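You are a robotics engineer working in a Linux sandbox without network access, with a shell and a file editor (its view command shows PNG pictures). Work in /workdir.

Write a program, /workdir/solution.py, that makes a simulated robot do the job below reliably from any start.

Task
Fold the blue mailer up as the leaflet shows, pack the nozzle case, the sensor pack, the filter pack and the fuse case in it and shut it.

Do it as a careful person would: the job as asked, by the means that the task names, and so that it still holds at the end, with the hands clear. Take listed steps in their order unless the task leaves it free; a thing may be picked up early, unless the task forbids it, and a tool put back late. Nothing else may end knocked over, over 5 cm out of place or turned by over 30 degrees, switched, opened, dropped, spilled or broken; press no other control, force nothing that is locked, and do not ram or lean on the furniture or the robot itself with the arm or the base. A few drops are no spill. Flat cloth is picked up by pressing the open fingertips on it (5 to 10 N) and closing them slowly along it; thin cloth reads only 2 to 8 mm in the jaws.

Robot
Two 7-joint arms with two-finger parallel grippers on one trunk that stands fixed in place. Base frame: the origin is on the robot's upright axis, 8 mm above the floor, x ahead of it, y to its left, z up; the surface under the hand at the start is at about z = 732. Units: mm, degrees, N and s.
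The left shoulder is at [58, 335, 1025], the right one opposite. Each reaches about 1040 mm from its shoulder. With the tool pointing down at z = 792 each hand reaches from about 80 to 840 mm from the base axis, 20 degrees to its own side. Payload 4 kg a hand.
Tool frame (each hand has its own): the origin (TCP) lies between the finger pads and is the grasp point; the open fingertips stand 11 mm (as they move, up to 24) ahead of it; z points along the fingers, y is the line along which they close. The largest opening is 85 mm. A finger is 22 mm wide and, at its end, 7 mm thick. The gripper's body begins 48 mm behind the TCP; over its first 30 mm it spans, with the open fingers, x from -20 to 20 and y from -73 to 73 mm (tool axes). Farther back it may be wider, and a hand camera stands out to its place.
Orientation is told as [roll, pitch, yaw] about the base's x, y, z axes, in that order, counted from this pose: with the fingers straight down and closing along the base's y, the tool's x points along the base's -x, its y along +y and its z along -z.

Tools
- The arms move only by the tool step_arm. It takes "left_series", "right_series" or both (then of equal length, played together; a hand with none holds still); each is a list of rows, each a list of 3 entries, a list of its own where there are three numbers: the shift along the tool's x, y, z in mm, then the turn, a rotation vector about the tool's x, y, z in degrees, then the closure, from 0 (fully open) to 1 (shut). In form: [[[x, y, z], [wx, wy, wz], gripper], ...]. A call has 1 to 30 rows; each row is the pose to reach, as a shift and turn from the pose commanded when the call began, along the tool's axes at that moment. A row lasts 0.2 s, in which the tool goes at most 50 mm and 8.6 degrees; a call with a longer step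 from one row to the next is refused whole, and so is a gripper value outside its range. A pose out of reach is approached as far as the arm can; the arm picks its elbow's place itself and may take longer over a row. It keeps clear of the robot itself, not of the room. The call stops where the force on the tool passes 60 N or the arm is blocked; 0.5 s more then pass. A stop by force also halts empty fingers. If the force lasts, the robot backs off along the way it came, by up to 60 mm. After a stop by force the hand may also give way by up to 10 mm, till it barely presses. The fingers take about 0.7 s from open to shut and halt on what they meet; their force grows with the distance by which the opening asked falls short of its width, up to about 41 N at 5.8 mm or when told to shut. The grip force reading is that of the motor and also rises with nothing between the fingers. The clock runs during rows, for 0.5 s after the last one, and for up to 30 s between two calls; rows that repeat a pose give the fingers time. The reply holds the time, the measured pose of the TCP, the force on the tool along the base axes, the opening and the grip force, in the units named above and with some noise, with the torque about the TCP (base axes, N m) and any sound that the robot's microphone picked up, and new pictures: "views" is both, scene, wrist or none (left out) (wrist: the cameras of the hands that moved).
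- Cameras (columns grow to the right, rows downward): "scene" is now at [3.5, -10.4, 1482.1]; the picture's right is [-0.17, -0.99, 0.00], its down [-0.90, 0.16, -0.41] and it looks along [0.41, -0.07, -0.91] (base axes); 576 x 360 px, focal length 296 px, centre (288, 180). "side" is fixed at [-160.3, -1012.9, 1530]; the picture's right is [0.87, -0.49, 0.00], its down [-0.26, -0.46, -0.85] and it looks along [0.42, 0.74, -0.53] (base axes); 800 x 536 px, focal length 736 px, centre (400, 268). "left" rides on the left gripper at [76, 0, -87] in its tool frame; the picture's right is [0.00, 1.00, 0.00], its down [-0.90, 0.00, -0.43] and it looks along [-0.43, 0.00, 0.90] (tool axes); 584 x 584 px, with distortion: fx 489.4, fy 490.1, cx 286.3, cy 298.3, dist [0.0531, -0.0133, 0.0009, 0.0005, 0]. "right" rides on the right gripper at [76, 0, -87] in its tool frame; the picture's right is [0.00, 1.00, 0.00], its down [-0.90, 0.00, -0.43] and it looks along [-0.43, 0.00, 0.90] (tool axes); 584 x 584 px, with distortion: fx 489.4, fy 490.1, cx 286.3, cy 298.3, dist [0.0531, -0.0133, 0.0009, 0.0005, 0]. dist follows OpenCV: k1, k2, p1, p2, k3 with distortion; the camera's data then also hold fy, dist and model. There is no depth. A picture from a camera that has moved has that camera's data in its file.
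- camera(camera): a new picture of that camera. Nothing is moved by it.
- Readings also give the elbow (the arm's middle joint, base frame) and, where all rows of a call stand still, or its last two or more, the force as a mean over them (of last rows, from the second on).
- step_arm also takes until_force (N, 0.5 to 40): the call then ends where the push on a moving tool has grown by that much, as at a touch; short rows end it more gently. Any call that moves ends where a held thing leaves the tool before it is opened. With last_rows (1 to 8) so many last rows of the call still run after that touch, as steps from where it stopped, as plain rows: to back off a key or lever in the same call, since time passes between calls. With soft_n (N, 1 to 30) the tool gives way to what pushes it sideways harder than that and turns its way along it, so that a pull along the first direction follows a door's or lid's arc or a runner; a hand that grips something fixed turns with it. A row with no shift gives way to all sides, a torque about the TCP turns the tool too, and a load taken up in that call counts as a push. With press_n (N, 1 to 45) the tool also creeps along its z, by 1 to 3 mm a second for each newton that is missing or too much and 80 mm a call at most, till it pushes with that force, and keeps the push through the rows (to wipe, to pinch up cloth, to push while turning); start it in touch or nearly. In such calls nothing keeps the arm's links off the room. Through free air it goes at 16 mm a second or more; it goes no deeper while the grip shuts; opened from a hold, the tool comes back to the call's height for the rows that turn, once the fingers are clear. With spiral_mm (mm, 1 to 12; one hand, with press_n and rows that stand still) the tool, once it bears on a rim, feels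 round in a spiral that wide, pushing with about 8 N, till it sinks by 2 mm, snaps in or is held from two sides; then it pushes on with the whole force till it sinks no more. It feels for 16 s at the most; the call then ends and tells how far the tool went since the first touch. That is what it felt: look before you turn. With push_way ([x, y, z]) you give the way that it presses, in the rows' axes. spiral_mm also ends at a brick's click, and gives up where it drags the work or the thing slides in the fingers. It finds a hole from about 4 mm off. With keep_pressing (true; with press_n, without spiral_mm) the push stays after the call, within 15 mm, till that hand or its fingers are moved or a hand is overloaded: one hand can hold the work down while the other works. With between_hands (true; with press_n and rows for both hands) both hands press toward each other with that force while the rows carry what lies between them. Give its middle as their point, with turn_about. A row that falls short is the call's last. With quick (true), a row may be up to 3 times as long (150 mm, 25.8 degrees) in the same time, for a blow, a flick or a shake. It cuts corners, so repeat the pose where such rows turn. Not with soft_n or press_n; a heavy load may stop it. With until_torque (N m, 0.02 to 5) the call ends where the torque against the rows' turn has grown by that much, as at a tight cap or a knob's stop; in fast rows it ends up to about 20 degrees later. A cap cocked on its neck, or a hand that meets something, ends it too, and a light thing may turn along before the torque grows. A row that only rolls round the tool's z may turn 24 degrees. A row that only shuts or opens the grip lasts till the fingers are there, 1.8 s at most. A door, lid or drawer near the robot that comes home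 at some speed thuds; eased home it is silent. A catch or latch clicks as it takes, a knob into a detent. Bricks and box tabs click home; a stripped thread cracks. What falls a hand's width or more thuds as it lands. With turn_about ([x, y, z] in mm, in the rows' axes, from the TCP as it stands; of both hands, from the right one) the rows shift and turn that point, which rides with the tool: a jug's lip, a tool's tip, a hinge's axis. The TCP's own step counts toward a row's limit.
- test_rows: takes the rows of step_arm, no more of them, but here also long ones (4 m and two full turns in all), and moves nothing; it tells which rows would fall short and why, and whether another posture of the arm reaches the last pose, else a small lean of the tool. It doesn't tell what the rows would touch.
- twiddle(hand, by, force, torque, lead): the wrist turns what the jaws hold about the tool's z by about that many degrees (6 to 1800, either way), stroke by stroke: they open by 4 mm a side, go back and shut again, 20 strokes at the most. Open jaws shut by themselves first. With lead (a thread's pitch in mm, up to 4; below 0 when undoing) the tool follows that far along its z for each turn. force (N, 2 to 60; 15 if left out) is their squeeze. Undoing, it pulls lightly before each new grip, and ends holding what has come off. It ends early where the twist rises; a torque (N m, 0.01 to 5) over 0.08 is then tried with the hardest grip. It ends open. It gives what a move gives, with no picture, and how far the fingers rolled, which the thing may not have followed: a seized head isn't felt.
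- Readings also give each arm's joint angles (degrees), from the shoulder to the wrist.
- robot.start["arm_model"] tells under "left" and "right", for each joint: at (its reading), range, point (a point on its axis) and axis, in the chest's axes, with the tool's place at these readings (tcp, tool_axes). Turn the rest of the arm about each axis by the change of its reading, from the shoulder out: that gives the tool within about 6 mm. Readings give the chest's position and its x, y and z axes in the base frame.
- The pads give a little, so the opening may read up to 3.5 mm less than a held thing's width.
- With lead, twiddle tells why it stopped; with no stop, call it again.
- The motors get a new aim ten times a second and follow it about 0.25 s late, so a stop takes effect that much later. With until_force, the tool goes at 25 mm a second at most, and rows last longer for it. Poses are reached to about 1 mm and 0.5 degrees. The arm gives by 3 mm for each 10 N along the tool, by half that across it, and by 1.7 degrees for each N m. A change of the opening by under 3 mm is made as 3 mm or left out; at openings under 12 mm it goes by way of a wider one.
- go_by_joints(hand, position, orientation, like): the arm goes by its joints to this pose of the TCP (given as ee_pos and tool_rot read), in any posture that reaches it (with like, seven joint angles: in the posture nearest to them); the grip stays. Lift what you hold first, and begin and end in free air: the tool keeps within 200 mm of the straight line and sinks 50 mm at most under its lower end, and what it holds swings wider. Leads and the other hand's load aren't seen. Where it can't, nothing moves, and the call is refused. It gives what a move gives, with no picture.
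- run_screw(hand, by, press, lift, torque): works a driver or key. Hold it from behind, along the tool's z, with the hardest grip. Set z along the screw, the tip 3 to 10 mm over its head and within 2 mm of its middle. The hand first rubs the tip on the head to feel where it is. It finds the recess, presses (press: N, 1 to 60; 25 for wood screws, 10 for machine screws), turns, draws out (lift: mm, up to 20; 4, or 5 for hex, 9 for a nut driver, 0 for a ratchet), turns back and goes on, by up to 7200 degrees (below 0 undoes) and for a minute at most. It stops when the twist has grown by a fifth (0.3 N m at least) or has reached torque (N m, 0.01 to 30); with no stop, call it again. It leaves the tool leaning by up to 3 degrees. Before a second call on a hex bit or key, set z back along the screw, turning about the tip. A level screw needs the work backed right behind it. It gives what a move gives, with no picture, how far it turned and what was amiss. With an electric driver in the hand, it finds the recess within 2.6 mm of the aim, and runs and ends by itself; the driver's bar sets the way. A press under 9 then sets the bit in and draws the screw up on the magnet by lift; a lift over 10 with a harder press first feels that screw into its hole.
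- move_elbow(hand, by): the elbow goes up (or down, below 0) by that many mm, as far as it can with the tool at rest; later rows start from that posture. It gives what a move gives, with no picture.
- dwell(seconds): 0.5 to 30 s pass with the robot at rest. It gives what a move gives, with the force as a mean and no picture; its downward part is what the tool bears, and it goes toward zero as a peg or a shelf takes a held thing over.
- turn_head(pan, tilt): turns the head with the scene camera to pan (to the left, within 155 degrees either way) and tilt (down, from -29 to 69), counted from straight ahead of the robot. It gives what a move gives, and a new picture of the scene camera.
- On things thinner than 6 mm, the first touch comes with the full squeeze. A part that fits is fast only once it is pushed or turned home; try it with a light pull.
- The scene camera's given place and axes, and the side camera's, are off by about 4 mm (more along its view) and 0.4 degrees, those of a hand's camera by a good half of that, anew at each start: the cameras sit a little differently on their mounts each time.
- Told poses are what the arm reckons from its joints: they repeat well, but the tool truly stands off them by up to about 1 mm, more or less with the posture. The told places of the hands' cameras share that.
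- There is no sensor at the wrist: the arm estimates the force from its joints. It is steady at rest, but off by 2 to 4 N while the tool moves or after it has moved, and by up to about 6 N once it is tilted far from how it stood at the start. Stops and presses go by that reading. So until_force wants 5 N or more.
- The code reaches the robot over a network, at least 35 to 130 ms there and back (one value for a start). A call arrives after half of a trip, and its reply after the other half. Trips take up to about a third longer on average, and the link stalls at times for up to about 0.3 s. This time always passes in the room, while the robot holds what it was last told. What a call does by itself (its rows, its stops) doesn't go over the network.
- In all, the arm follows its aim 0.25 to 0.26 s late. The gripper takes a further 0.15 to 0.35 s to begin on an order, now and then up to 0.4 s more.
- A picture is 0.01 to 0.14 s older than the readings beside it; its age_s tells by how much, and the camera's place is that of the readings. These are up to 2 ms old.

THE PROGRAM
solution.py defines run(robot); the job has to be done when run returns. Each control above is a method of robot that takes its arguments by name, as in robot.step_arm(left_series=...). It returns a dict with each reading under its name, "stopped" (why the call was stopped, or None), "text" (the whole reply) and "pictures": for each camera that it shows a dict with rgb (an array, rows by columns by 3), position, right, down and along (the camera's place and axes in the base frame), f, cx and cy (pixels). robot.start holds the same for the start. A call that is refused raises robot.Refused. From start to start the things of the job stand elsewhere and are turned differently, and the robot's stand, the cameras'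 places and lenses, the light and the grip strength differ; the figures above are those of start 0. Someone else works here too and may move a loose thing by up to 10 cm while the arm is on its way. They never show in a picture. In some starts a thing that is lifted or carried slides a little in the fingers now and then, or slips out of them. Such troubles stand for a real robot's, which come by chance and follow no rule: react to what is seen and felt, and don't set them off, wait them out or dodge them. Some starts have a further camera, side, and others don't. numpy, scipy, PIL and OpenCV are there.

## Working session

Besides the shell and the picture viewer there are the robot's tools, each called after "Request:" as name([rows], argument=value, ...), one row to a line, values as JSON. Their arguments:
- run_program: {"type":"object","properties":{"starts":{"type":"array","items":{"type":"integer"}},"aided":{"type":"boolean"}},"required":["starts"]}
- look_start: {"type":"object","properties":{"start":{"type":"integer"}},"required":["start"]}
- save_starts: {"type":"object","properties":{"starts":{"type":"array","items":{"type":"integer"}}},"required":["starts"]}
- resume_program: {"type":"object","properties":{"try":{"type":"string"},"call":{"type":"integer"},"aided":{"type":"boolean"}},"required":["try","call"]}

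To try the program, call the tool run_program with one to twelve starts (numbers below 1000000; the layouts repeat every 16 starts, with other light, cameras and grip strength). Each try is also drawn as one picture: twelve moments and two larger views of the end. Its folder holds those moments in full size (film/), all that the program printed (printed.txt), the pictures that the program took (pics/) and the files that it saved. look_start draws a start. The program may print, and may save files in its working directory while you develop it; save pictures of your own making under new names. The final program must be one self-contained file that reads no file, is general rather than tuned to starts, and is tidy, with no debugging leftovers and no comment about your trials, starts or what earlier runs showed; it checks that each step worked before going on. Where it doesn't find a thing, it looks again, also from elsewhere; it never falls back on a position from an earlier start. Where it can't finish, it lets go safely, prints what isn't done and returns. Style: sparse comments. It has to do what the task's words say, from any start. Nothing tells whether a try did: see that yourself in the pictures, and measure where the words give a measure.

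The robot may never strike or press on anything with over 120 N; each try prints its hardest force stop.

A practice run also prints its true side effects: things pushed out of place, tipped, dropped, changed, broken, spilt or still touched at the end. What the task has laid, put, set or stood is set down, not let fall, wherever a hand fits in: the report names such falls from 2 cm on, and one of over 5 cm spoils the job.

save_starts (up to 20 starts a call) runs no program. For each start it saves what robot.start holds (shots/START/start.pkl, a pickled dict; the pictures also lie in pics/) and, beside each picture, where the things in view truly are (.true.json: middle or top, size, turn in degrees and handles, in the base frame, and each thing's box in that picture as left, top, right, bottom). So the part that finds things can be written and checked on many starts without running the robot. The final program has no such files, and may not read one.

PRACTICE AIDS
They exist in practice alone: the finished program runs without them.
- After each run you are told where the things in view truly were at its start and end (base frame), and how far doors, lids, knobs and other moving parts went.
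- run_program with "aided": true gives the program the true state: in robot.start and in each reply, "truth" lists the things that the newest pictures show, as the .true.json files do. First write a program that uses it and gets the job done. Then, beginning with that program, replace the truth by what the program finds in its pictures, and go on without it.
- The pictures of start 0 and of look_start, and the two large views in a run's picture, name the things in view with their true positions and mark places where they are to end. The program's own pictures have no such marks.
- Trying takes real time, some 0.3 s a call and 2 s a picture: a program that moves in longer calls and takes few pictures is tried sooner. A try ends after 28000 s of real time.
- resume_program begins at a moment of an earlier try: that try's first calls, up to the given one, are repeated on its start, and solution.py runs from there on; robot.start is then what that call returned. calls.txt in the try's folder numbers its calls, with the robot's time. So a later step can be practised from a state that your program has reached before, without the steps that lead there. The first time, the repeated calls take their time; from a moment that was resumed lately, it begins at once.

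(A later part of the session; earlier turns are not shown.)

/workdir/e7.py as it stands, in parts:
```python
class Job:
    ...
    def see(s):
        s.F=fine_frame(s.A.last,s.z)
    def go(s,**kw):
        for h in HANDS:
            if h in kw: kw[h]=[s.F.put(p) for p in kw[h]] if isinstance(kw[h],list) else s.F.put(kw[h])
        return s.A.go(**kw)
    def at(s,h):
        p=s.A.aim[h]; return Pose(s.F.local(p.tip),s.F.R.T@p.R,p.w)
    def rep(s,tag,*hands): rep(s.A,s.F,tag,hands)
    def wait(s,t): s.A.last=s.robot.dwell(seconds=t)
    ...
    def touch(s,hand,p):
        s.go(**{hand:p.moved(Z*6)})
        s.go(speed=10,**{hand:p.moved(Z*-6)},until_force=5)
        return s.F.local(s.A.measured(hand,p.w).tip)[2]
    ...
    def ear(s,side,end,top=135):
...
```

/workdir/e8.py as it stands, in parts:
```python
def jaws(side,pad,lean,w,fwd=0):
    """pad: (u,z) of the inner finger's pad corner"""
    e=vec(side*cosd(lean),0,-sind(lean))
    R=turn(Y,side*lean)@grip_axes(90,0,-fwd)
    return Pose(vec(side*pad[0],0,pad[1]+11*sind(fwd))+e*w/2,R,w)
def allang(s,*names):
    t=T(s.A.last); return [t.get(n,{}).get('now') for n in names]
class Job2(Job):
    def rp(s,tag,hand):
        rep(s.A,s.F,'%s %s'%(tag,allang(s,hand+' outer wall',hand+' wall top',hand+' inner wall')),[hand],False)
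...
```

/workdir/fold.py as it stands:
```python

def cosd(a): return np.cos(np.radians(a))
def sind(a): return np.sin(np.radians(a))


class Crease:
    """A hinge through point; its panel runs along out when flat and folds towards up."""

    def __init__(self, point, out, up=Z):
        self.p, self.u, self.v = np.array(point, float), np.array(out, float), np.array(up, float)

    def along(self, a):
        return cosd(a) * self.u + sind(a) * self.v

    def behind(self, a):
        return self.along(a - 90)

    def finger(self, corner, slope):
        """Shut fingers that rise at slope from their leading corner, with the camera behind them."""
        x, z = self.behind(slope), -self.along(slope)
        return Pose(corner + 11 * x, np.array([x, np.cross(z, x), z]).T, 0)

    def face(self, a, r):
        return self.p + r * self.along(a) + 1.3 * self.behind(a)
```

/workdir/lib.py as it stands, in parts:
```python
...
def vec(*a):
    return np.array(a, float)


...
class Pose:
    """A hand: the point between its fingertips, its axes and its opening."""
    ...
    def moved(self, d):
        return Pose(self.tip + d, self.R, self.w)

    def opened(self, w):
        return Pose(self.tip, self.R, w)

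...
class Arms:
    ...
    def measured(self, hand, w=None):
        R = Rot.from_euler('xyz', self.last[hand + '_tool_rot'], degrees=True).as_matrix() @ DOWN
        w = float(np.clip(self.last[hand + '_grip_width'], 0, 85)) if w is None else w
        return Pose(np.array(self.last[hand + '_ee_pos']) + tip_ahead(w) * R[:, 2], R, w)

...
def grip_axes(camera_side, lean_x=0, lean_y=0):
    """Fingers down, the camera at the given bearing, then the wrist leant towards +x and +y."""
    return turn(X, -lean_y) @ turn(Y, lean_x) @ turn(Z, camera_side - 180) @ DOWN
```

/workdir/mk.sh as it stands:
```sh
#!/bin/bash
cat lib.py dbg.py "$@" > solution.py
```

View /workdir/start0/pics/000_scene.png

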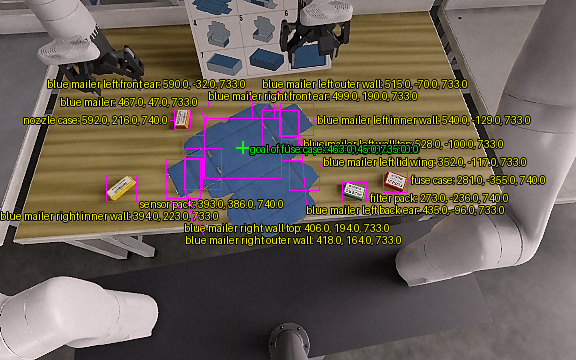

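View /workdir/start0/pics/000_side.png

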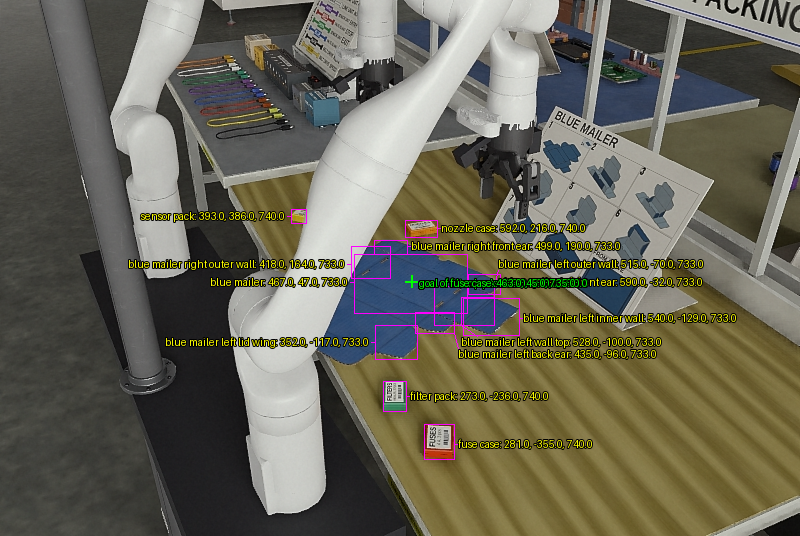

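```bash
cd /workdir
cat > r.py <<'E'
def run(robot):
    s=Job2(robot); hand='left'; side=-1
    W=lambda:print('   walls',allang(s,'front wall','back wall'))
    s.A.aim['right']=s.A.measured('right',0)
    z0=s.A.measured('right',0).tip[2]
    rep(s.A,s.F,'start',['right'],False); W()
    for d in (7,2,1.5,1,1,1,1,1,1):
        s.go(speed=25,right=s.at('right').moved(Z*d)); rep(s.A,s.F,'d%d'%d,['right'],False); W()
        if s.A.measured('right',0).tip[2]>z0+2.6: break
    s.rp('165',hand)
    def I(a,r=42,out=100,lean=0,up=0):
        c=np.array([np.interp(a,[165,270],[96,91.4]),np.interp(a,[165,270],[60,59])+up])+r*np.array([cosd(a),sind(a)])+1.3*np.array([sind(a),-cosd(a)])
        return jaws(side,c,lean,(out-c[0])/cosd(lean),10)
    s.go(speed=100,**{hand:jaws(side,(66,67),0,0,10)}); s.rp('turned',hand)
    s.go(speed=40,**{hand:[I(168,32,116)]*2}); s.rp('open',hand)
    s.go(speed=60,**{hand:[I(180,41,112,8)]}); s.rp('180',hand)
    s.go(speed=60,**{hand:[I(195,42,104,8),I(210,44,100,6)]}); s.rp('210',hand)
    s.go(speed=25,**{hand:[I(225,46,100,4,1),I(240,46,100,2,2)]}); s.rp('240',hand)
    s.go(speed=25,**{hand:[I(250,46,100,2,3)]}); s.rp('250',hand)
    s.go(speed=25,**{hand:[I(258,46,99.5,2,4)]}); s.rp('258',hand)
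    p=I(270,46,99.5,2,4)
    s.go(speed=25,**{hand:[p.opened(7)]*3}); s.rp('pinch',hand)
    s.go(speed=25,**{hand:[p.opened(30)]*3}); s.rp('open',hand)
    s.go(speed=100,**{hand:[p.opened(30).moved(Z*90)]}); s.rp('off',hand); s.rep('')
E
./mk.sh fold.py e7.py e8.py r.py
```

```text
(no output)
```

Request:
resume_program(try="035_start10", call=75, aided=true)

```text
start 10: the program ran to its end; ended at 224 s after 19 calls; force stops 0; side effects: spares mailer right front ear is still touched; spares mailer right back ear is still touched; picture: runs/043_start10/film.png
truly, at the start (base frame, mm): blue mailer middle [538.0, 18.0, 741.0], turned -175.0 degrees; nozzle case middle [432.0, 307.0, 748.0], turned 39.0 degrees; blue mailer inside top [538.0, 14.0, 743.0], turned -175.0 degrees; sensor pack middle [598.0, 303.0, 748.0], turned -131.0 degrees; filter pack middle [379.0, -230.0, 748.0], turned 130.0 degrees; fuse case middle [552.0, -352.0, 748.0], turned 171.0 degrees; blue mailer front wall middle [531.0, 102.0, 741.0], turned to 0.0 degrees (shut 90.0, open 0.0); blue mailer right front ear middle [412.0, 92.0, 741.0], turned to -0.0 degrees (shut 90.0, open 0.0); blue mailer tuck flap middle [557.0, -229.0, 741.0], turned to -0.0 degrees (shut 90.0, open 0.0); blue mailer right lid wing middle [444.0, -159.0, 741.0], turned to 0.0 degrees (shut 90.0, open 0.0); blue mailer lid middle [551.0, -150.0, 741.0], turned to -0.0 degrees (shut 90.0, open 0.0); blue mailer left front ear middle [651.0, 111.0, 741.0], turned to -0.0 degrees (shut 90.0, open 0.0); blue mailer back wall middle [545.0, -67.0, 741.0], turned to -0.0 degrees (shut 90.0, open 0.0); blue mailer right outer wall middle [411.0, 8.0, 741.0], turned to -0.0 degrees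 (shut 90.0, open 0.0); blue mailer right back ear middle [425.0, -75.0, 741.0], turned to 0.0 degrees (shut 90.0, open 0.0); blue mailer left lid wing middle [659.0, -142.0, 741.0], turned to 0.0 degrees (shut 90.0, open 0.0)
truly, at the end (base frame, mm): blue mailer middle [478.0, 18.0, 741.0], turned -90.0 degrees; nozzle case middle [432.0, 307.0, 748.0], turned 39.0 degrees; blue mailer inside top [482.0, 18.0, 743.0], turned -90.0 degrees; sensor pack middle [598.0, 303.0, 748.0], turned -131.0 degrees; filter pack middle [379.0, -230.0, 748.0], turned 130.0 degrees; fuse case middle [552.0, -352.0, 748.0], turned 171.0 degrees; blue mailer right back ear middle [509.0, -78.0, 768.0], turned to 86.6 degrees (shut 90.0, open 0.0); blue mailer right front ear middle [447.0, -78.0, 768.0], turned to 86.5 degrees (shut 90.0, open 0.0); blue mailer right outer wall middle [477.0, -109.0, 742.0], turned to 0.2 degrees (shut 90.0, open 0.0); blue mailer left inner wall middle [479.0, 127.0, 808.0], turned to 39.3 degrees (shut 90.0, open 0.0); blue mailer right wall top middle [477.0, -141.0, 742.0], turned to 0.0 degrees (shut 90.0, open 0.0); blue mailer left lid wing middle [560.0, 125.0, 848.0], turned to 0.0 degrees (shut 90.0, open 0.0); blue mailer left wall top middle [480.0, 151.0, 789.0], turned to 54.9 degrees (shut 90.0, open 0.0); blue mailer right inner wall middle [477.0, -172.0, 742.0], turned to -0.0 degrees (shut 90.0, open 0.0); blue mailer left outer wall middle [479.0, 134.0, 764.0], turned to 51.3 degrees (shut 90.0, open 0.0); blue mailer back wall middle [535.0, 18.0, 770.0], turned to 90.4 degrees (shut 90.0, open 0.0)
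truly, parts that move: blue mailer front wall turns from 90 (shut) to 0 (open) degrees: 0 at the start, 0 to 91.8 on the way, 91.4 at the end; blue mailer right front ear turns from 90 (shut) to 0 (open) degrees: -0 at the start, -0 to 90.3 on the way, 86.5 at the end; blue mailer tuck flap turns from 90 (shut) to 0 (open) degrees: -0 at the start, -0 to -0 on the way, -0 at the end; blue mailer right lid wing turns from 90 (shut) to 0 (open) degrees: 0 at the start, 0 to 0 on the way, 0 at the end; blue mailer lid turns from 90 (shut) to 0 (open) degrees: -0 at the start, -0 to -0 on the way, -0 at the end; blue mailer left front ear turns from 90 (shut) to 0 (open) degrees: -0 at the start, -0 to -0 on the way, -0 at the end; blue mailer back wall turns from 90 (shut) to 0 (open) degrees: -0 at the start, -0 to 91.2 on the way, 90.4 at the end; blue mailer right outer wall turns from 90 (shut) to 0 (open) degrees: -0 at the start, -0 to 0.2 on the way, 0.2 at the end
start t=200 |r [95.2, 0.1, 2.1] w2.7 F[4.2, -6.5, 35.3]  
   walls [None, 91.2]
d7 t=201 |r [95.2, 0.1, 2.2] w3.1 F[1.1, -3.2, 21.3]  
   walls [None, 91.1]
d2 t=202 |r [95.3, 0.1, 2.3] w2.7 F[0.4, -2.5, 17.3]  
   walls [None, 91.0]
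d1 t=203 |r [95.3, 0.1, 2.3] w2.7 F[-0.1, -1.9, 15.2]  
   walls [None, 91.0]
d1 t=204 |r [95.3, 0.1, 2.3] w2.7 F[-0.5, -1.5, 13.1]  
   walls [None, 90.9]
d1 t=204 |r [95.2, 0.1, 2.4] w2.7 F[-1.0, -1.0, 11.1]  
   walls [None, 90.9]
d1 t=205 |r [95.2, 0.1, 2.4] w2.7 F[-1.3, -0.3, 9.2]  
   walls [None, 90.9]
d1 t=206 |r [95.2, 0.2, 2.4] w2.7 F[-1.8, -0.1, 7.1]  
   walls [None, 90.8]
d1 t=207 |r [95.2, 0.2, 2.4] w2.7 F[-2.1, 0.4, 5.1]  
   walls [None, 90.8]
d1 t=207 |r [95.6, -0.0, 2.5] w2.7 F[-2.0, 0.5, 3.4]  
   walls [None, 90.7]
165 [89.7, 64.7, 13.2] t=207 |l [-77.0, -1.1, 67.8] w0.0 F[-0.4, 0.1, 1.9]  
turned [89.5, 70.7, 10.9] t=211 |l [-66.2, 0.7, 67.5] w0.0 F[-0.1, 0.1, 1.0]  
open [84.1, 75.3, 11.0] t=212 |l [-91.7, 0.7, 69.2] w51.5 F[2.0, -1.6, 1.2]  
180 [88.5, 76.7, 14.4] t=213 |l [-83.9, 0.2, 58.5] w58.9 F[0.1, 0.6, 2.7]  
210 [89.5, 90.9, 29.6] t=215 |l [-78.6, 0.5, 37.5] w44.9 F[0.6, -0.5, 2.3]  
240 [89.2, 98.0, 51.3] t=216 |l [-85.2, 1.1, 22.7] w31.6 F[2.4, 0.1, 2.6]  
250 [89.2, 98.2, 60.8] t=218 |l [-88.5, 0.2, 19.5] w25.0 F[2.9, -0.8, 1.2]  
258 [89.0, 97.2, 63.2] t=219 |l [-90.1, 0.6, 19.4] w23.0 F[4.1, -1.4, 2.3]  
pinch [88.9, 90.8, 72.1] t=220 |l [-92.4, 1.2, 19.3] w21.4 F[5.9, -0.8, 2.8]  
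open [88.8, 87.4, 75.0] t=222 |l [-95.5, 0.1, 17.4] w30.8 F[1.8, -0.7, 1.3]  
off [51.3, 54.9, 39.3] t=224 |l [-96.0, 0.9, 107.9] w30.4 F[0.2, 1.0, -0.5]  
 t=224  bW=90 LiW=39 LoW=51 LWT=55 RbE=87 RfE=86 M[478.0, 18.0, 741.0] y-90 t0
```

```bash
cd /workdir && cat > r.py <<'E'
def run(robot):
    s=Job2(robot); hand='left'; side=-1
    W=lambda:print('   walls',allang(s,'front wall','back wall'))
    s.A.aim['right']=s.A.measured('right',0)
    s.go(speed=25,right=s.at('right').moved(Z*18)); rep(s.A,s.F,'eased',['right'],False); W()
    def I(a,r=42,out=100,lean=0,up=0):
        c=np.array([np.interp(a,[165,270],[96,91.4]),np.interp(a,[165,270],[60,59])+up])+r*np.array([cosd(a),sind(a)])+1.3*np.array([sind(a),-cosd(a)])
        return jaws(side,c,lean,(out-c[0])/cosd(lean),10)
    s.go(speed=100,**{hand:jaws(side,(66,67),0,0,10)}); s.rp('turned',hand)
    s.go(speed=40,**{hand:[I(168,32,116)]*2}); s.rp('open',hand)
    s.go(speed=60,**{hand:[I(180,41,112,8)]}); s.rp('180',hand)
    s.go(speed=60,**{hand:[I(195,42,104,8),I(210,44,101,4)]}); s.rp('210',hand)
    s.go(speed=25,**{hand:[I(225,46,102,0,0),I(240,48,104,-5,0)]}); s.rp('240',hand)
    s.go(speed=25,**{hand:[I(250,49,106,-9,0)]}); s.rp('250',hand)
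    s.go(speed=25,**{hand:[I(258,49,105.5,-9,2)]*2}); s.rp('258',hand)
    p=I(270,49,105.5,-9,4)
    s.go(speed=25,**{hand:[p.opened(12.5)]*3}); s.rp('pinch',hand)
    s.go(speed=25,**{hand:[p.opened(7)]*3}); s.rp('pinch',hand)
    s.go(speed=25,**{hand:[p.opened(30)]*3}); s.rp('open',hand)
    s.go(speed=100,**{hand:[p.opened(30).moved(Z*90)]}); s.rp('off',hand); s.rep('')
E
./mk.sh fold.py e7.py e8.py r.py
```

```text
(no output)
```

Request:
resume_program(try="035_start10", call=75, aided=true)

```text
start 10: the program ran to its end; ended at 220 s after 12 calls; force stops 0; side effects: spares mailer right front ear is still touched; spares mailer right back ear is still touched; picture: runs/044_start10/film.png
truly, at the start (base frame, mm): blue mailer middle [538.0, 18.0, 741.0], turned -175.0 degrees; nozzle case middle [432.0, 307.0, 748.0], turned 39.0 degrees; blue mailer inside top [538.0, 14.0, 743.0], turned -175.0 degrees; sensor pack middle [598.0, 303.0, 748.0], turned -131.0 degrees; filter pack middle [379.0, -230.0, 748.0], turned 130.0 degrees; fuse case middle [552.0, -352.0, 748.0], turned 171.0 degrees; blue mailer front wall middle [531.0, 102.0, 741.0], turned to 0.0 degrees (shut 90.0, open 0.0); blue mailer right front ear middle [412.0, 92.0, 741.0], turned to -0.0 degrees (shut 90.0, open 0.0); blue mailer tuck flap middle [557.0, -229.0, 741.0], turned to -0.0 degrees (shut 90.0, open 0.0); blue mailer right lid wing middle [444.0, -159.0, 741.0], turned to 0.0 degrees (shut 90.0, open 0.0); blue mailer lid middle [551.0, -150.0, 741.0], turned to -0.0 degrees (shut 90.0, open 0.0); blue mailer left front ear middle [651.0, 111.0, 741.0], turned to -0.0 degrees (shut 90.0, open 0.0); blue mailer back wall middle [545.0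, -67.0, 741.0], turned to -0.0 degrees (shut 90.0, open 0.0); blue mailer right outer wall middle [411.0, 8.0, 741.0], turned to -0.0 degrees (shut 90.0, open 0.0); blue mailer right back ear middle [425.0, -75.0, 741.0], turned to 0.0 degrees (shut 90.0, open 0.0); blue mailer left lid wing middle [659.0, -142.0, 741.0], turned to 0.0 degrees (shut 90.0, open 0.0)
truly, at the end (base frame, mm): blue mailer middle [478.0, 16.0, 741.0], turned -90.0 degrees; nozzle case middle [432.0, 307.0, 748.0], turned 39.0 degrees; blue mailer inside top [482.0, 16.0, 743.0], turned -90.0 degrees; sensor pack middle [598.0, 303.0, 748.0], turned -131.0 degrees; filter pack middle [379.0, -230.0, 748.0], turned 130.0 degrees; fuse case middle [552.0, -352.0, 748.0], turned 171.0 degrees; blue mailer right back ear middle [509.0, -80.0, 769.0], turned to 87.8 degrees (shut 90.0, open 0.0); blue mailer right front ear middle [446.0, -80.0, 768.0], turned to 87.7 degrees (shut 90.0, open 0.0); blue mailer right outer wall middle [477.0, -111.0, 742.0], turned to 0.4 degrees (shut 90.0, open 0.0); blue mailer right wall top middle [477.0, -143.0, 742.0], turned to 0.0 degrees (shut 90.0, open 0.0); blue mailer left wall top middle [478.0, 111.0, 799.0], turned to 76.7 degrees (shut 90.0, open 0.0); blue mailer left lid wing middle [560.0, 123.0, 848.0], turned to 0.0 degrees (shut 90.0, open 0.0); blue mailer right inner wall middle [477.0, -174.0, 742.0], turned to -0.0 degrees (shut 90.0, open 0.0); blue mailer left inner wall middle [478.0, 107.0, 772.0], turned to 102.4 degrees (shut 90.0, open 0.0); blue mailer left outer wall middle [478.0, 114.0, 770.0], turned to 89.7 degrees (shut 90.0, open 0.0); blue mailer back wall middle [534.0, 16.0, 770.0], turned to 90.1 degrees (shut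 90.0, open 0.0)
truly, parts that move: blue mailer front wall turns from 90 (shut) to 0 (open) degrees: 0 at the start, 0 to 91.7 on the way, 91.3 at the end; blue mailer right front ear turns from 90 (shut) to 0 (open) degrees: -0 at the start, -0 to 90.3 on the way, 87.7 at the end; blue mailer tuck flap turns from 90 (shut) to 0 (open) degrees: -0 at the start, -0 to -0 on the way, -0 at the end; blue mailer right lid wing turns from 90 (shut) to 0 (open) degrees: 0 at the start, 0 to 0 on the way, 0 at the end; blue mailer lid turns from 90 (shut) to 0 (open) degrees: -0 at the start, -0 to -0 on the way, -0 at the end; blue mailer left front ear turns from 90 (shut) to 0 (open) degrees: -0 at the start, -0 to -0 on the way, -0 at the end; blue mailer back wall turns from 90 (shut) to 0 (open) degrees: -0 at the start, -0 to 91.2 on the way, 90.1 at the end; blue mailer right outer wall turns from 90 (shut) to 0 (open) degrees: -0 at the start, -0 to 0.4 on the way, 0.4 at the end
eased t=202 |r [97.0, -0.8, 2.8] w3.1 F[-1.4, -0.6, 0.1]  
   walls [None, 90.5]
turned [89.4, 69.6, 11.6] t=205 |l [-67.2, 0.5, 67.7] w0.0 F[0.6, 1.4, 2.5]  
open [83.4, 75.6, 11.4] t=206 |l [-91.6, -0.0, 68.8] w51.5 F[1.2, -0.9, 1.3]  
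180 [88.6, 76.7, 14.8] t=207 |l [-84.5, 0.6, 58.0] w58.5 F[-0.7, 0.3, 2.4]  
210 [89.9, 95.6, 25.9] t=208 |l [-79.2, -0.2, 37.3] w45.6 F[1.6, -1.3, 1.7]  
240 [88.9, 98.0, 53.3] t=210 |l [-86.8, 0.6, 20.2] w36.7 F[2.1, 1.6, -0.3]  
250 [89.0, 98.2, 61.6] t=211 |l [-90.4, 0.6, 16.7] w32.0 F[1.2, 0.4, 1.7]  
258 [90.4, 86.1, 76.6] t=212 |l [-92.5, 0.6, 17.3] w28.5 F[2.1, 0.3, 2.0]  
pinch [90.5, 68.6, 109.7] t=214 |l [-98.4, 0.4, 18.0] w15.6 F[1.8, 0.7, 4.4]  
pinch [90.4, 72.4, 107.7] t=215 |l [-98.2, 1.0, 17.4] w14.4 F[-0.1, -0.5, 4.4]  
open [89.7, 76.3, 102.8] t=218 |l [-98.6, -0.8, 15.7] w30.4 F[-0.2, -1.1, -0.3]  
off [89.7, 76.7, 102.4] t=220 |l [-99.1, -0.1, 105.7] w30.4 F[1.0, -1.3, -2.0]  
 t=220  bW=90 LiW=102 LoW=90 LWT=77 RbE=88 RfE=88 M[478.0, 16.0, 741.0] y-90 t0
```

```bash
cd /workdir
cp r.py r_roll.py
cat > r.py <<'E'
def run(robot):
    s=Job2(robot); hand='left'; side=-1
    W=lambda:print('   walls',allang(s,'front wall','back wall'))
    p=jaws(side,(88,63),0,0,0)
    s.go(speed=100,**{hand:[p.moved(Z*30),p.moved(Z*4)]}); s.rp('above',hand)
    for d in (2,5,8,11,14):
        s.go(speed=25,**{hand:[p.moved(-Z*d)]}); s.rp('d%d'%d,hand)
    print([k for k in s.A.last.keys()])
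    s.wait(3)
    s.go(speed=100,**{hand:[p.moved(Z*40)]}); s.rp('off',hand); s.rep('')
    q=s.at('right').opened(30)
    s.go(right=[q]*3+[q.moved(Z*90)]); s.rep('','right')
    print(s.A.last['text'])
E
./mk.sh fold.py e7.py e8.py r.py
```

```text
(no output)
```

Request:
resume_program(try="044_start10", call=87, aided=true)

```text
start 10: the program ran to its end; ended at 233 s after 9 calls; force stops 0; side effects: none; picture: runs/045_start10/film.png
truly, at the start (base frame, mm): blue mailer middle [538.0, 18.0, 741.0], turned -175.0 degrees; nozzle case middle [432.0, 307.0, 748.0], turned 39.0 degrees; blue mailer inside top [538.0, 14.0, 743.0], turned -175.0 degrees; sensor pack middle [598.0, 303.0, 748.0], turned -131.0 degrees; filter pack middle [379.0, -230.0, 748.0], turned 130.0 degrees; fuse case middle [552.0, -352.0, 748.0], turned 171.0 degrees; blue mailer front wall middle [531.0, 102.0, 741.0], turned to 0.0 degrees (shut 90.0, open 0.0); blue mailer right front ear middle [412.0, 92.0, 741.0], turned to -0.0 degrees (shut 90.0, open 0.0); blue mailer tuck flap middle [557.0, -229.0, 741.0], turned to -0.0 degrees (shut 90.0, open 0.0); blue mailer right lid wing middle [444.0, -159.0, 741.0], turned to 0.0 degrees (shut 90.0, open 0.0); blue mailer lid middle [551.0, -150.0, 741.0], turned to -0.0 degrees (shut 90.0, open 0.0); blue mailer left front ear middle [651.0, 111.0, 741.0], turned to -0.0 degrees (shut 90.0, open 0.0); blue mailer back wall middle [545.0, -67.0, 741.0], turned to -0.0 degrees (shut 90.0, open 0.0); blue mailer right outer wall middle [411.0, 8.0, 741.0], turned to -0.0 degrees (shut 90.0, open 0.0); blue mailer right back ear middle [425.0, -75.0, 741.0], turned to 0.0 degrees (shut 90.0, open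 0.0); blue mailer left lid wing middle [659.0, -142.0, 741.0], turned to 0.0 degrees (shut 90.0, open 0.0)
truly, at the end (base frame, mm): blue mailer middle [477.0, 15.0, 741.0], turned -90.0 degrees; nozzle case middle [432.0, 307.0, 748.0], turned 39.0 degrees; blue mailer inside top [481.0, 15.0, 743.0], turned -90.0 degrees; sensor pack middle [598.0, 303.0, 748.0], turned -131.0 degrees; filter pack middle [379.0, -230.0, 748.0], turned 130.0 degrees; fuse case middle [552.0, -352.0, 748.0], turned 171.0 degrees; blue mailer left wall top middle [477.0, 111.0, 799.0], turned to 82.0 degrees (shut 90.0, open 0.0); blue mailer right lid wing middle [559.0, -92.0, 848.0], turned to -0.0 degrees (shut 90.0, open 0.0); blue mailer left lid wing middle [559.0, 123.0, 848.0], turned to 0.0 degrees (shut 90.0, open 0.0); blue mailer right back ear middle [509.0, -84.0, 769.0], turned to 79.4 degrees (shut 90.0, open 0.0); blue mailer right front ear middle [446.0, -84.0, 768.0], turned to 79.1 degrees (shut 90.0, open 0.0); blue mailer left inner wall middle [477.0, 107.0, 771.0], turned to 97.2 degrees (shut 90.0, open 0.0); blue mailer left outer wall middle [477.0, 114.0, 770.0], turned to 89.6 degrees (shut 90.0, open 0.0); blue mailer right outer wall middle [477.0, -112.0, 741.0], turned to -0.0 degrees (shut 90.0, open 0.0); blue mailer lid middle [558.0, 16.0, 847.0], turned to -27.0 degrees (shut 90.0, open 0.0); blue mailer right wall top middle [478.0, -144.0, 741.0], turned to 0.1 degrees (shut 90.0, open 0.0)
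truly, parts that move: blue mailer front wall turns from 90 (shut) to 0 (open) degrees: 0 at the start, 0 to 91.7 on the way, 91.3 at the end; blue mailer right front ear turns from 90 (shut) to 0 (open) degrees: -0 at the start, -0 to 90.3 on the way, 79.1 at the end; blue mailer tuck flap turns from 90 (shut) to 0 (open) degrees: -0 at the start, -0 to -0 on the way, -0 at the end; blue mailer right lid wing turns from 90 (shut) to 0 (open) degrees: 0 at the start, 0 to 0 on the way, -0 at the end; blue mailer lid turns from 90 (shut) to 0 (open) degrees: -0 at the start, -27 to -0 on the way, -27 at the end; blue mailer left front ear turns from 90 (shut) to 0 (open) degrees: -0 at the start, -0 to -0 on the way, -0 at the end; blue mailer back wall turns from 90 (shut) to 0 (open) degrees: -0 at the start, -0 to 91.2 on the way, 90.2 at the end; blue mailer right outer wall turns from 90 (shut) to 0 (open) degrees: -0 at the start, -0 to 0.4 on the way, -0 at the end
above [89.7, 77.0, 102.1] t=221 |l [-88.0, 0.2, 67.0] w0.0 F[1.0, -0.1, 1.0]  
d2 [89.7, 77.2, 101.9] t=222 |l [-88.4, -0.1, 61.0] w0.0 F[0.5, -0.1, 0.3]  
d5 [89.6, 81.1, 98.1] t=223 |l [-88.4, 0.4, 59.7] w0.0 F[0.6, -0.9, 3.3]  
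    >> heard: click, click
d8 [89.9, 81.1, 98.1] t=224 |l [-88.0, 0.4, 59.2] w0.0 F[0.5, -1.3, 6.8]  
d11 [89.6, 81.8, 97.4] t=224 |l [-86.9, 0.3, 58.1] w0.0 F[1.7, -1.8, 10.5]  
d14 [89.6, 82.0, 97.2] t=225 |l [-85.5, 0.5, 54.3] w0.0 F[3.8, -0.3, 9.1]  
['stopped', 'text', 'clock', 'left_ee_pos', 'left_tool_rot', 'left_wrist_force', 'left_ft_torque', 'left_grip_width', 'left_grasp_force', 'left_joint angles', 'left_elbow', 'right_ee_pos', 'right_tool_rot', 'right_wrist_force', 'right_ft_torque', 'right_grip_width', 'right_grasp_force', 'right_joint angles', 'right_elbow', "left joints allow a turn about the tool's z of", 'chest position', 'chest axes', 'head pan, tilt', 'truth', 'pictures']
off [89.6, 82.0, 97.2] t=230 |l [-88.0, -0.2, 103.2] w0.0 F[-0.7, -0.7, 0.0]  
 t=230  bW=90 LiW=97 LoW=90 LWT=82 RbE=86 RfE=87 M[477.0, 17.0, 741.0] y-90 t0
 t=233 |r [96.9, -0.2, 92.9] w30.0 F[-0.2, -0.1, 0.2]  LiW=97 LoW=90 LWT=82 lid=-27 RbE=79 RfE=79 M[477.0, 15.0, 741.0] y-90 t0
clock: 232.6
left_ee_pos: [478.3, 103.9, 866.8]
left_tool_rot: [0.1, 0.0, 179.7]
left_wrist_force: [-0.9, 0.7, 0.3]
left_ft_torque: [0.0, 0.02, 0.2]
left_grip_width: 0.0
left_grasp_force: 22.4
left_joint angles: [21.3, 34.1, -10.5, 95.6, 7.4, 50.9, -34.4]
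left_elbow: [281.1, 249.9, 1374.0]
right_ee_pos: [477.3, -80.9, 856.4]
right_tool_rot: [0.1, -0.1, 0.0]
right_wrist_force: [-0.1, 0.2, 0.2]
right_ft_torque: [-0.03, -0.16, -0.17]
right_grip_width: 30.0
right_grasp_force: 0.1
right_joint angles: [-2.1, 50.4, -58.9, 93.0, 47.1, 64.4, 110.6]
right_elbow: [380.1, -350.0, 1296.9]
right joints allow a turn about the tool's z of: [360.0, -80.0]
chest position: [-0.1, -0.1, 1024.8]
chest axes: [[1.0, 0.0, 0.0], [0.0, 1.0, 0.0], [0.0, 0.0, 1.0]]
head pan, tilt: [-2.9, 57.6]
```

```bash
cd /workdir
cat > e9.py <<'E'
class Job3(Job2):
    def hold_wall(s,side,deep=9):
        hand='right' if side>0 else 'left'
        p=Pose([95*side,0,36],grip_axes(90),30)
        s.go(**{hand:[p.moved(Z*70),p]})
        s.go(**{hand:[p.opened(0)]*4+[p.opened(0).moved(-Z*deep*k/3) for k in (1,2,3)]}); s.rep('held',hand); s.see()
    def side(s,side):
        hand='right' if side>0 else 'left'
        C=Crease([98*side,0,1.3],X*side)
        out=C.finger(vec(225*side,0,0),90)
        s.go(**{hand:out.moved(Z*60)})
        z0=s.touch(hand,out); C.p[2]+=z0
        E=lambda pre,z:C.finger(vec((217.5-pre)*side,0,z0+z),90)
        s.go(speed=60,**{hand:[E(*q) for q in [(0,0),(4,0),(7,0),(7,0),(7,0),(7,1),(7,2),(7,3.5),(7,6),(7,9),(7,14),(8,20),(10,30),(14,40),(21,50)]+[(21,50)]*6]}); s.rp('pried',hand)
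        s.go(speed=150,**{hand:[E(5,40),E(-10,25),E(-10,3)]}); s.rp('rest',hand)
        def P(a):
            return C.finger(C.face(a,np.interp(a,[1,5,12,22,35],[116,108,97,92,90])),np.interp(a,[1,5,12,22,35],[85,70,52,50,45]))
        s.go(speed=100,**{hand:[P(a) for a in (1,5,12,17,22,28,35,42,48,56,64,72,80,88)]}); s.rp('88',hand)
        H=Crease([96*side,0,59],X*side)
        Q=lambda a:H.finger(H.face(a,np.interp(a,[95,165],[32,30])),np.interp(a,[100,165],[45,90]))
        s.go(speed=100,**{hand:[Q(a) for a in range(95,166,10)]}); s.rp('165',hand)
        def I(a,r=42,out=100,lean=0,up=0):
            c=np.array([np.interp(a,[165,270],[96,91.4]),np.interp(a,[165,270],[60,59])+up])+r*np.array([cosd(a),sind(a)])+1.3*np.array([sind(a),-cosd(a)])
            return jaws(side,c,lean,(out-c[0])/cosd(lean),10)
        s.go(speed=100,**{hand:jaws(side,(66,67),0,0,10)}); s.rp('turned',hand)
        s.go(speed=50,**{hand:[I(168,32,116)]*2+[I(180,41,112,8),I(195,42,104,8),I(210,44,101,4)]}); s.rp('210',hand)
        p=I(270,49,105.5,-9,4)
        s.go(speed=25,**{hand:[I(225,46,102,0,0),I(240,48,104,-5,0),I(250,49,106,-9,0)]+[I(258,49,105.5,-9,2)]*3+[p.opened(12.5)]*4+[p.opened(7)]*4}); s.rp('pinch',hand)
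        s.go(speed=25,**{hand:[p.opened(30)]*3}); s.rp('open',hand)
        q=jaws(side,(93,61),0,0,0)
        s.go(speed=100,**{hand:[p.opened(30).moved(Z*60),q.moved(Z*18),q.moved(Z*5)]}); s.rp('off',hand)
        s.go(speed=25,**{hand:[q.moved(-Z*7)]}); s.rp('seat',hand)
        s.go(**{hand:[q.moved(Z*60)]}); s.rep('')
E
cat > r.py <<'E'
def run(robot):
    s=Job3(robot)
    s.hold_wall(-1)
    s.ear(1,1,165); s.ear(1,-1,165); s.see()
    s.side(1)
E
./mk.sh fold.py e7.py e8.py e9.py r.py
```

```text
(no output)
```

Request:
resume_program(try="045_start10", call=96, aided=true)

```text
start 10: the program ran to its end; ended at 304 s after 25 calls; force stops 0; side effects: spares mailer left side is still touched; spares mailer left inner is still touched; picture: runs/046_start10/film.png
truly, at the start (base frame, mm): blue mailer middle [538.0, 18.0, 741.0], turned -175.0 degrees; nozzle case middle [432.0, 307.0, 748.0], turned 39.0 degrees; blue mailer inside top [538.0, 14.0, 743.0], turned -175.0 degrees; sensor pack middle [598.0, 303.0, 748.0], turned -131.0 degrees; filter pack middle [379.0, -230.0, 748.0], turned 130.0 degrees; fuse case middle [552.0, -352.0, 748.0], turned 171.0 degrees; blue mailer front wall middle [531.0, 102.0, 741.0], turned to 0.0 degrees (shut 90.0, open 0.0); blue mailer right front ear middle [412.0, 92.0, 741.0], turned to -0.0 degrees (shut 90.0, open 0.0); blue mailer tuck flap middle [557.0, -229.0, 741.0], turned to -0.0 degrees (shut 90.0, open 0.0); blue mailer right lid wing middle [444.0, -159.0, 741.0], turned to 0.0 degrees (shut 90.0, open 0.0); blue mailer lid middle [551.0, -150.0, 741.0], turned to -0.0 degrees (shut 90.0, open 0.0); blue mailer left front ear middle [651.0, 111.0, 741.0], turned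 to -0.0 degrees (shut 90.0, open 0.0); blue mailer back wall middle [545.0, -67.0, 741.0], turned to -0.0 degrees (shut 90.0, open 0.0); blue mailer right outer wall middle [411.0, 8.0, 741.0], turned to -0.0 degrees (shut 90.0, open 0.0); blue mailer right back ear middle [425.0, -75.0, 741.0], turned to 0.0 degrees (shut 90.0, open 0.0); blue mailer left lid wing middle [659.0, -142.0, 741.0], turned to 0.0 degrees (shut 90.0, open 0.0)
truly, at the end (base frame, mm): blue mailer middle [478.0, 14.0, 741.0], turned -90.0 degrees; nozzle case middle [432.0, 307.0, 748.0], turned 39.0 degrees; blue mailer inside top [482.0, 14.0, 743.0], turned -90.0 degrees; sensor pack middle [598.0, 303.0, 748.0], turned -131.0 degrees; filter pack middle [379.0, -230.0, 748.0], turned 130.0 degrees; fuse case middle [552.0, -352.0, 748.0], turned 171.0 degrees; blue mailer left wall top middle [478.0, 109.0, 799.0], turned to 82.0 degrees (shut 90.0, open 0.0); blue mailer left inner wall middle [478.0, 106.0, 771.0], turned to 98.4 degrees (shut 90.0, open 0.0); blue mailer left outer wall middle [478.0, 112.0, 770.0], turned to 89.7 degrees (shut 90.0, open 0.0); blue mailer left back ear middle [510.0, 109.0, 769.0], turned to 89.5 degrees (shut 90.0, open 0.0); blue mailer right lid wing middle [560.0, -94.0, 848.0], turned to -0.0 degrees (shut 90.0, open 0.0); blue mailer left lid wing middle [560.0, 122.0, 848.0], turned to 0.0 degrees (shut 90.0, open 0.0); blue mailer front wall middle [422.0, 14.0, 770.0], turned to 90.7 degrees (shut 90.0, open 0.0); blue mailer back wall middle [535.0, 14.0, 770.0], turned to 90.1 degrees (shut 90.0, open 0.0); blue mailer right front ear middle [447.0, -81.0, 768.0], turned to 89.0 degrees (shut 90.0, open 0.0); blue mailer right back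 ear middle [510.0, -81.0, 769.0], turned to 89.1 degrees (shut 90.0, open 0.0)
truly, parts that move: blue mailer front wall turns from 90 (shut) to 0 (open) degrees: 0 at the start, 0 to 91.3 on the way, 90.7 at the end; blue mailer right front ear turns from 90 (shut) to 0 (open) degrees: -0 at the start, -0 to 165.2 on the way, 89 at the end; blue mailer tuck flap turns from 90 (shut) to 0 (open) degrees: -0 at the start, -0 to -0 on the way, -0 at the end; blue mailer right lid wing turns from 90 (shut) to 0 (open) degrees: 0 at the start, 0 to 0 on the way, -0 at the end; blue mailer lid turns from 90 (shut) to 0 (open) degrees: -0 at the start, -27 to -0 on the way, -27 at the end; blue mailer left front ear turns from 90 (shut) to 0 (open) degrees: -0 at the start, -0 to -0 on the way, -0 at the end; blue mailer back wall turns from 90 (shut) to 0 (open) degrees: -0 at the start, -0 to 90.2 on the way, 90.1 at the end; blue mailer right outer wall turns from 90 (shut) to 0 (open) degrees: -0 at the start, -0 to 10.9 on the way, 0 at the end
held t=236 |l [-94.7, 0.5, 35.9] w9.8 F[-1.0, -5.9, 16.2]  bW=90 fW=91 LbE=90 LiW=98 LoW=90 LWT=82 RbE=79 RfE=79 M[478.0, 14.0, 741.0] y-90 t0
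right back ear t=255 |r [60.8, 33.3, 14.2] w0.0 F[0.4, -0.0, -0.7]  bW=90 fW=90 LbE=90 LiW=98 LoW=90 LWT=82 RbE=161 RfE=79 M[478.0, 14.0, 741.0] y-90 t0
off t=259  bW=90 fW=91 LbE=90 LiW=98 LoW=90 LWT=82 lid=-27 M[478.0, 14.0, 741.0] y-90 t0
right front ear t=269 |r [60.5, -32.3, 14.2] w0.0 F[0.5, 0.5, -0.2]  bW=90 fW=91 LbE=90 LiW=98 LoW=90 LWT=82 RbE=93 RfE=165 M[478.0, 14.0, 741.0] y-90 t0
off t=272  bW=90 fW=91 LbE=90 LiW=98 LoW=90 LWT=82 lid=-27 RfE=95 M[478.0, 14.0, 741.0] y-90 t0
pried [10.9, 15.7, 14.4] t=281 |r [210.5, 0.8, 49.6] w0.0 F[3.8, 0.7, 0.4]  
rest [0.1, 1.2, -0.3] t=282 |r [238.6, 0.5, 2.8] w0.0 F[-0.3, -0.2, -0.8]  
88 [0.0, None, 35.2] t=286 |r [109.9, 0.3, 83.1] w0.0 F[-0.6, 2.0, -0.6]  
165 [0.0, None, None] t=288 |r [79.1, 0.5, 68.5] w0.0 F[0.3, 0.6, 0.0]  
turned [None, None, None] t=292 |r [66.3, 0.3, 68.2] w0.0 F[-0.5, -0.4, -0.6]  
210 [0.0, 0.9, None] t=294 |r [78.7, 0.3, 38.3] w46.0 F[0.2, 1.8, -0.3]  
pinch [0.0, 0.9, 35.1] t=298 |r [98.1, -0.0, 16.7] w7.0 F[-0.1, 0.1, 0.7]  
open [0.0, 0.9, 35.1] t=300 |r [98.0, 0.5, 16.6] w29.6 F[-0.4, 0.5, -0.3]  
off [0.0, 0.9, None] t=302 |r [93.8, -0.4, 66.0] w0.0 F[-0.5, -0.2, -1.0]  
seat [0.0, 0.9, None] t=303 |r [93.5, -0.1, 53.6] w0.0 F[-0.2, 0.6, 0.0]  
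 t=304  bW=90 fW=91 LbE=90 LiW=98 LoW=90 LWT=82 RbE=89 RfE=89 M[478.0, 14.0, 741.0] y-90 t0
```

```bash
cd /workdir && tail -26 runs/046_start10/calls.txt | head -14
python3 - <<'E'
s=open('e9.py').read()
a=s.index("        E=lambda pre,z"); b=s.index("        def I(a")
s=s[:a]+'''        E=lambda x,z,slope=90:C.finger(vec(x*side,0,z0+z),slope)
        s.go(speed=70,**{hand:[E(*q) for q in [(217.5,0),(213.5,0)]+[(210.5,z) for z in (0,0,0,1,2,3.5,6,9,14)]+[(209.5,20),(207.5,30),(203,40),(196,49)]]}); s.rp('pried',hand)
        for q in [(186,56,88),(174,58,85),(162,52,82),(152,44,80),(146,42,80),(138,59,82),(119,72,86),(94,78,90),(68,76,90),(63,69,90)]:
            s.go(speed=70,**{hand:[E(*q)]}); s.rp(str(q),hand)
'''+s[b:]
s=s.replace("jaws(side,(66,67),0,0,10)","jaws(side,(63,67),0,0,10)").replace("[I(168,32,116)]*2","[I(168,35,116)]*2")
open('e9.py','w').write(s)
E
cat > r.py <<'E'
def run(robot):
    s=Job3(robot)
    s.side(1)
E
./mk.sh fold.py e7.py e8.py e9.py r.py
```

```text
96 232.6 s step_arm
97 233.8 s step_arm
98 236.2 s step_arm
99 243.3 s step_arm
100 246.9 s step_arm
101 251.3 s step_arm
102 254.9 s dwell
103 258.9 s step_arm
104 261.9 s step_arm
105 265.1 s step_arm
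106 268.7 s dwell
107 271.7 s step_arm
108 273.0 s step_arm
109 274.1 s step_arm
```

Request:
resume_program(try="046_start10", call=106, aided=true)

```text
start 10: the program ran to its end; ended at 303 s after 21 calls; force stops 0; side effects: spares mailer left side is still touched; spares mailer left inner is still touched; picture: runs/047_start10/film.png
truly, at the start (base frame, mm): blue mailer middle [538.0, 18.0, 741.0], turned -175.0 degrees; nozzle case middle [432.0, 307.0, 748.0], turned 39.0 degrees; blue mailer inside top [538.0, 14.0, 743.0], turned -175.0 degrees; sensor pack middle [598.0, 303.0, 748.0], turned -131.0 degrees; filter pack middle [379.0, -230.0, 748.0], turned 130.0 degrees; fuse case middle [552.0, -352.0, 748.0], turned 171.0 degrees; blue mailer front wall middle [531.0, 102.0, 741.0], turned to 0.0 degrees (shut 90.0, open 0.0); blue mailer right front ear middle [412.0, 92.0, 741.0], turned to -0.0 degrees (shut 90.0, open 0.0); blue mailer tuck flap middle [557.0, -229.0, 741.0], turned to -0.0 degrees (shut 90.0, open 0.0); blue mailer right lid wing middle [444.0, -159.0, 741.0], turned to 0.0 degrees (shut 90.0, open 0.0); blue mailer lid middle [551.0, -150.0, 741.0], turned to -0.0 degrees (shut 90.0, open 0.0); blue mailer left front ear middle [651.0, 111.0, 741.0], turned to -0.0 degrees (shut 90.0, open 0.0); blue mailer back wall middle [545.0, -67.0, 741.0], turned to -0.0 degrees (shut 90.0, open 0.0); blue mailer right outer wall middle [411.0, 8.0, 741.0], turned to -0.0 degrees (shut 90.0, open 0.0); blue mailer right back ear middle [425.0, -75.0, 741.0], turned to 0.0 degrees (shut 90.0, open 0.0); blue mailer left lid wing middle [659.0, -142.0, 741.0], turned to 0.0 degrees (shut 90.0, open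 0.0)
truly, at the end (base frame, mm): blue mailer middle [478.0, 14.0, 741.0], turned -90.0 degrees; nozzle case middle [432.0, 307.0, 748.0], turned 39.0 degrees; blue mailer inside top [482.0, 14.0, 743.0], turned -90.0 degrees; sensor pack middle [598.0, 303.0, 748.0], turned -131.0 degrees; filter pack middle [379.0, -230.0, 748.0], turned 130.0 degrees; fuse case middle [552.0, -352.0, 748.0], turned 171.0 degrees; blue mailer left wall top middle [478.0, 109.0, 799.0], turned to 82.3 degrees (shut 90.0, open 0.0); blue mailer left inner wall middle [478.0, 106.0, 771.0], turned to 98.1 degrees (shut 90.0, open 0.0); blue mailer left outer wall middle [478.0, 112.0, 770.0], turned to 89.7 degrees (shut 90.0, open 0.0); blue mailer left back ear middle [510.0, 109.0, 769.0], turned to 89.5 degrees (shut 90.0, open 0.0); blue mailer right lid wing middle [560.0, -94.0, 848.0], turned to -0.0 degrees (shut 90.0, open 0.0); blue mailer left lid wing middle [560.0, 122.0, 848.0], turned to 0.0 degrees (shut 90.0, open 0.0); blue mailer front wall middle [422.0, 14.0, 770.0], turned to 90.8 degrees (shut 90.0, open 0.0); blue mailer back wall middle [535.0, 14.0, 770.0], turned to 90.1 degrees (shut 90.0, open 0.0); blue mailer right back ear middle [510.0, -81.0, 769.0], turned to 90.2 degrees (shut 90.0, open 0.0); blue mailer right front ear middle [447.0, -81.0, 768.0], turned to 89.8 degrees (shut 90.0, open 0.0)
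truly, parts that move: blue mailer front wall turns from 90 (shut) to 0 (open) degrees: 0 at the start, 0 to 91.3 on the way, 90.8 at the end; blue mailer right front ear turns from 90 (shut) to 0 (open) degrees: -0 at the start, -0 to 165.2 on the way, 89.8 at the end; blue mailer tuck flap turns from 90 (shut) to 0 (open) degrees: -0 at the start, -0 to -0 on the way, -0 at the end; blue mailer right lid wing turns from 90 (shut) to 0 (open) degrees: 0 at the start, 0 to 0 on the way, -0 at the end; blue mailer lid turns from 90 (shut) to 0 (open) degrees: -0 at the start, -27 to -0 on the way, -27 at the end; blue mailer left front ear turns from 90 (shut) to 0 (open) degrees: -0 at the start, -0 to -0 on the way, -0 at the end; blue mailer back wall turns from 90 (shut) to 0 (open) degrees: -0 at the start, -0 to 90.2 on the way, 90.1 at the end; blue mailer right outer wall turns from 90 (shut) to 0 (open) degrees: -0 at the start, -0 to 13.5 on the way, 0.1 at the end
pried [8.5, 19.1, 15.2] t=277 |r [209.4, 0.8, 48.6] w0.0 F[5.1, 0.1, 1.1]  
(186, 56, 88) [5.4, 35.9, 17.7] t=278 |r [198.1, 1.6, 56.2] w0.0 F[2.8, -0.0, 1.5]  
(174, 58, 85) [10.3, 45.4, 16.8] t=278 |r [185.3, 0.9, 56.7] w0.0 F[0.8, 1.0, 0.1]  
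(162, 52, 82) [11.6, 54.3, 16.1] t=279 |r [173.8, 1.0, 50.0] w0.0 F[1.3, 1.0, -0.3]  
(152, 44, 80) [4.3, 78.8, 15.6] t=280 |r [162.6, 0.9, 42.2] w0.0 F[3.2, 0.6, 0.6]  
(146, 42, 80) [3.3, 89.9, 14.7] t=281 |r [156.7, 0.9, 40.4] w0.0 F[1.8, 1.1, 0.4]  
(138, 59, 82) [13.5, 88.0, 11.6] t=282 |r [148.8, 1.1, 57.1] w0.0 F[1.5, -0.8, -0.7]  
(119, 72, 86) [0.0, 45.9, 3.7] t=283 |r [129.7, 1.1, 71.1] w0.0 F[0.7, 0.1, -0.8]  
(94, 78, 90) [0.1, 45.9, 3.7] t=284 |r [104.9, 1.0, 77.9] w0.0 F[-0.1, 0.1, 0.4]  
(68, 76, 90) [0.1, None, None] t=285 |r [78.4, 1.3, 75.9] w0.0 F[-0.0, -0.3, 0.7]  
(63, 69, 90) [0.1, None, None] t=286 |r [73.6, 0.7, 69.1] w0.0 F[-1.0, 1.1, -0.1]  
turned [None, None, None] t=289 |r [62.8, 1.6, 69.3] w0.0 F[0.3, 1.7, -0.2]  
210 [0.1, 45.8, None] t=292 |r [78.1, 0.7, 38.8] w45.6 F[0.6, -0.0, -0.6]  
pinch [0.1, 45.8, 3.7] t=296 |r [97.5, 1.0, 17.1] w7.0 F[-0.3, -0.2, -0.1]  
open [0.1, 45.8, 3.7] t=298 |r [97.4, 0.7, 17.8] w30.0 F[-0.6, -0.2, -0.3]  
off [0.1, 45.7, 3.7] t=300 |r [92.6, 0.2, 66.9] w0.0 F[-0.1, -0.1, 0.0]  
seat [0.1, 45.7, 3.7] t=302 |r [92.2, 0.4, 54.1] w0.0 F[-0.9, 0.7, -0.4]  
 t=302  bW=90 fW=91 LbE=90 LiW=98 LoW=90 LWT=82 lid=-27 RbE=90 RfE=90 M[478.0, 14.0, 741.0] y-90 t0
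```

```bash
cd /workdir
python3 - <<'E'
s=open('e9.py').read()
a=s.index("        s.go(speed=70"); b=s.index("        def I(a")
s=s[:a]+'''        s.go(speed=70,**{hand:[E(*q) for q in [(217.5,0),(213.5,0)]+[(210.5,z) for z in (0,0,0,1,2,3.5,6,9,14)]+[(209.5,20),(207.5,30),(203,40),(196,49),(186,56,88)]+[(174,58,85)]*5]}); s.rp('pried',hand)
        s.go(speed=150,**{hand:[E(200,40),E(218,15),E(224,3)]}); s.rp('rest',hand)
        def P(a):
            return C.finger(C.face(a,np.interp(a,[1,5,12,22,35],[116,108,94,88,86])),np.interp(a,[1,5,12,22,35],[85,70,52,50,45]))
        s.go(speed=100,**{hand:[P(a).moved(Z*1.5) for a in (1,5,12,17,22)]}); s.rp('22',hand)
        s.go(speed=100,**{hand:[P(a) for a in (28,35,42,48)]}); s.rp('48',hand)
        s.go(speed=100,**{hand:[P(a) for a in (56,64,72,80,88)]}); s.rp('88',hand)
        H=Crease([96*side,0,59],X*side)
        Q=lambda a:H.finger(H.face(a,np.interp(a,[95,165],[30,34])),np.interp(a,[100,165],[45,90]))
        s.go(speed=100,**{hand:[Q(a) for a in range(95,166,10)]}); s.rp('165',hand)
'''+s[b:]
open('e9.py','w').write(s)
E
./mk.sh fold.py e7.py e8.py e9.py r.py
```

```text
(no output)
```

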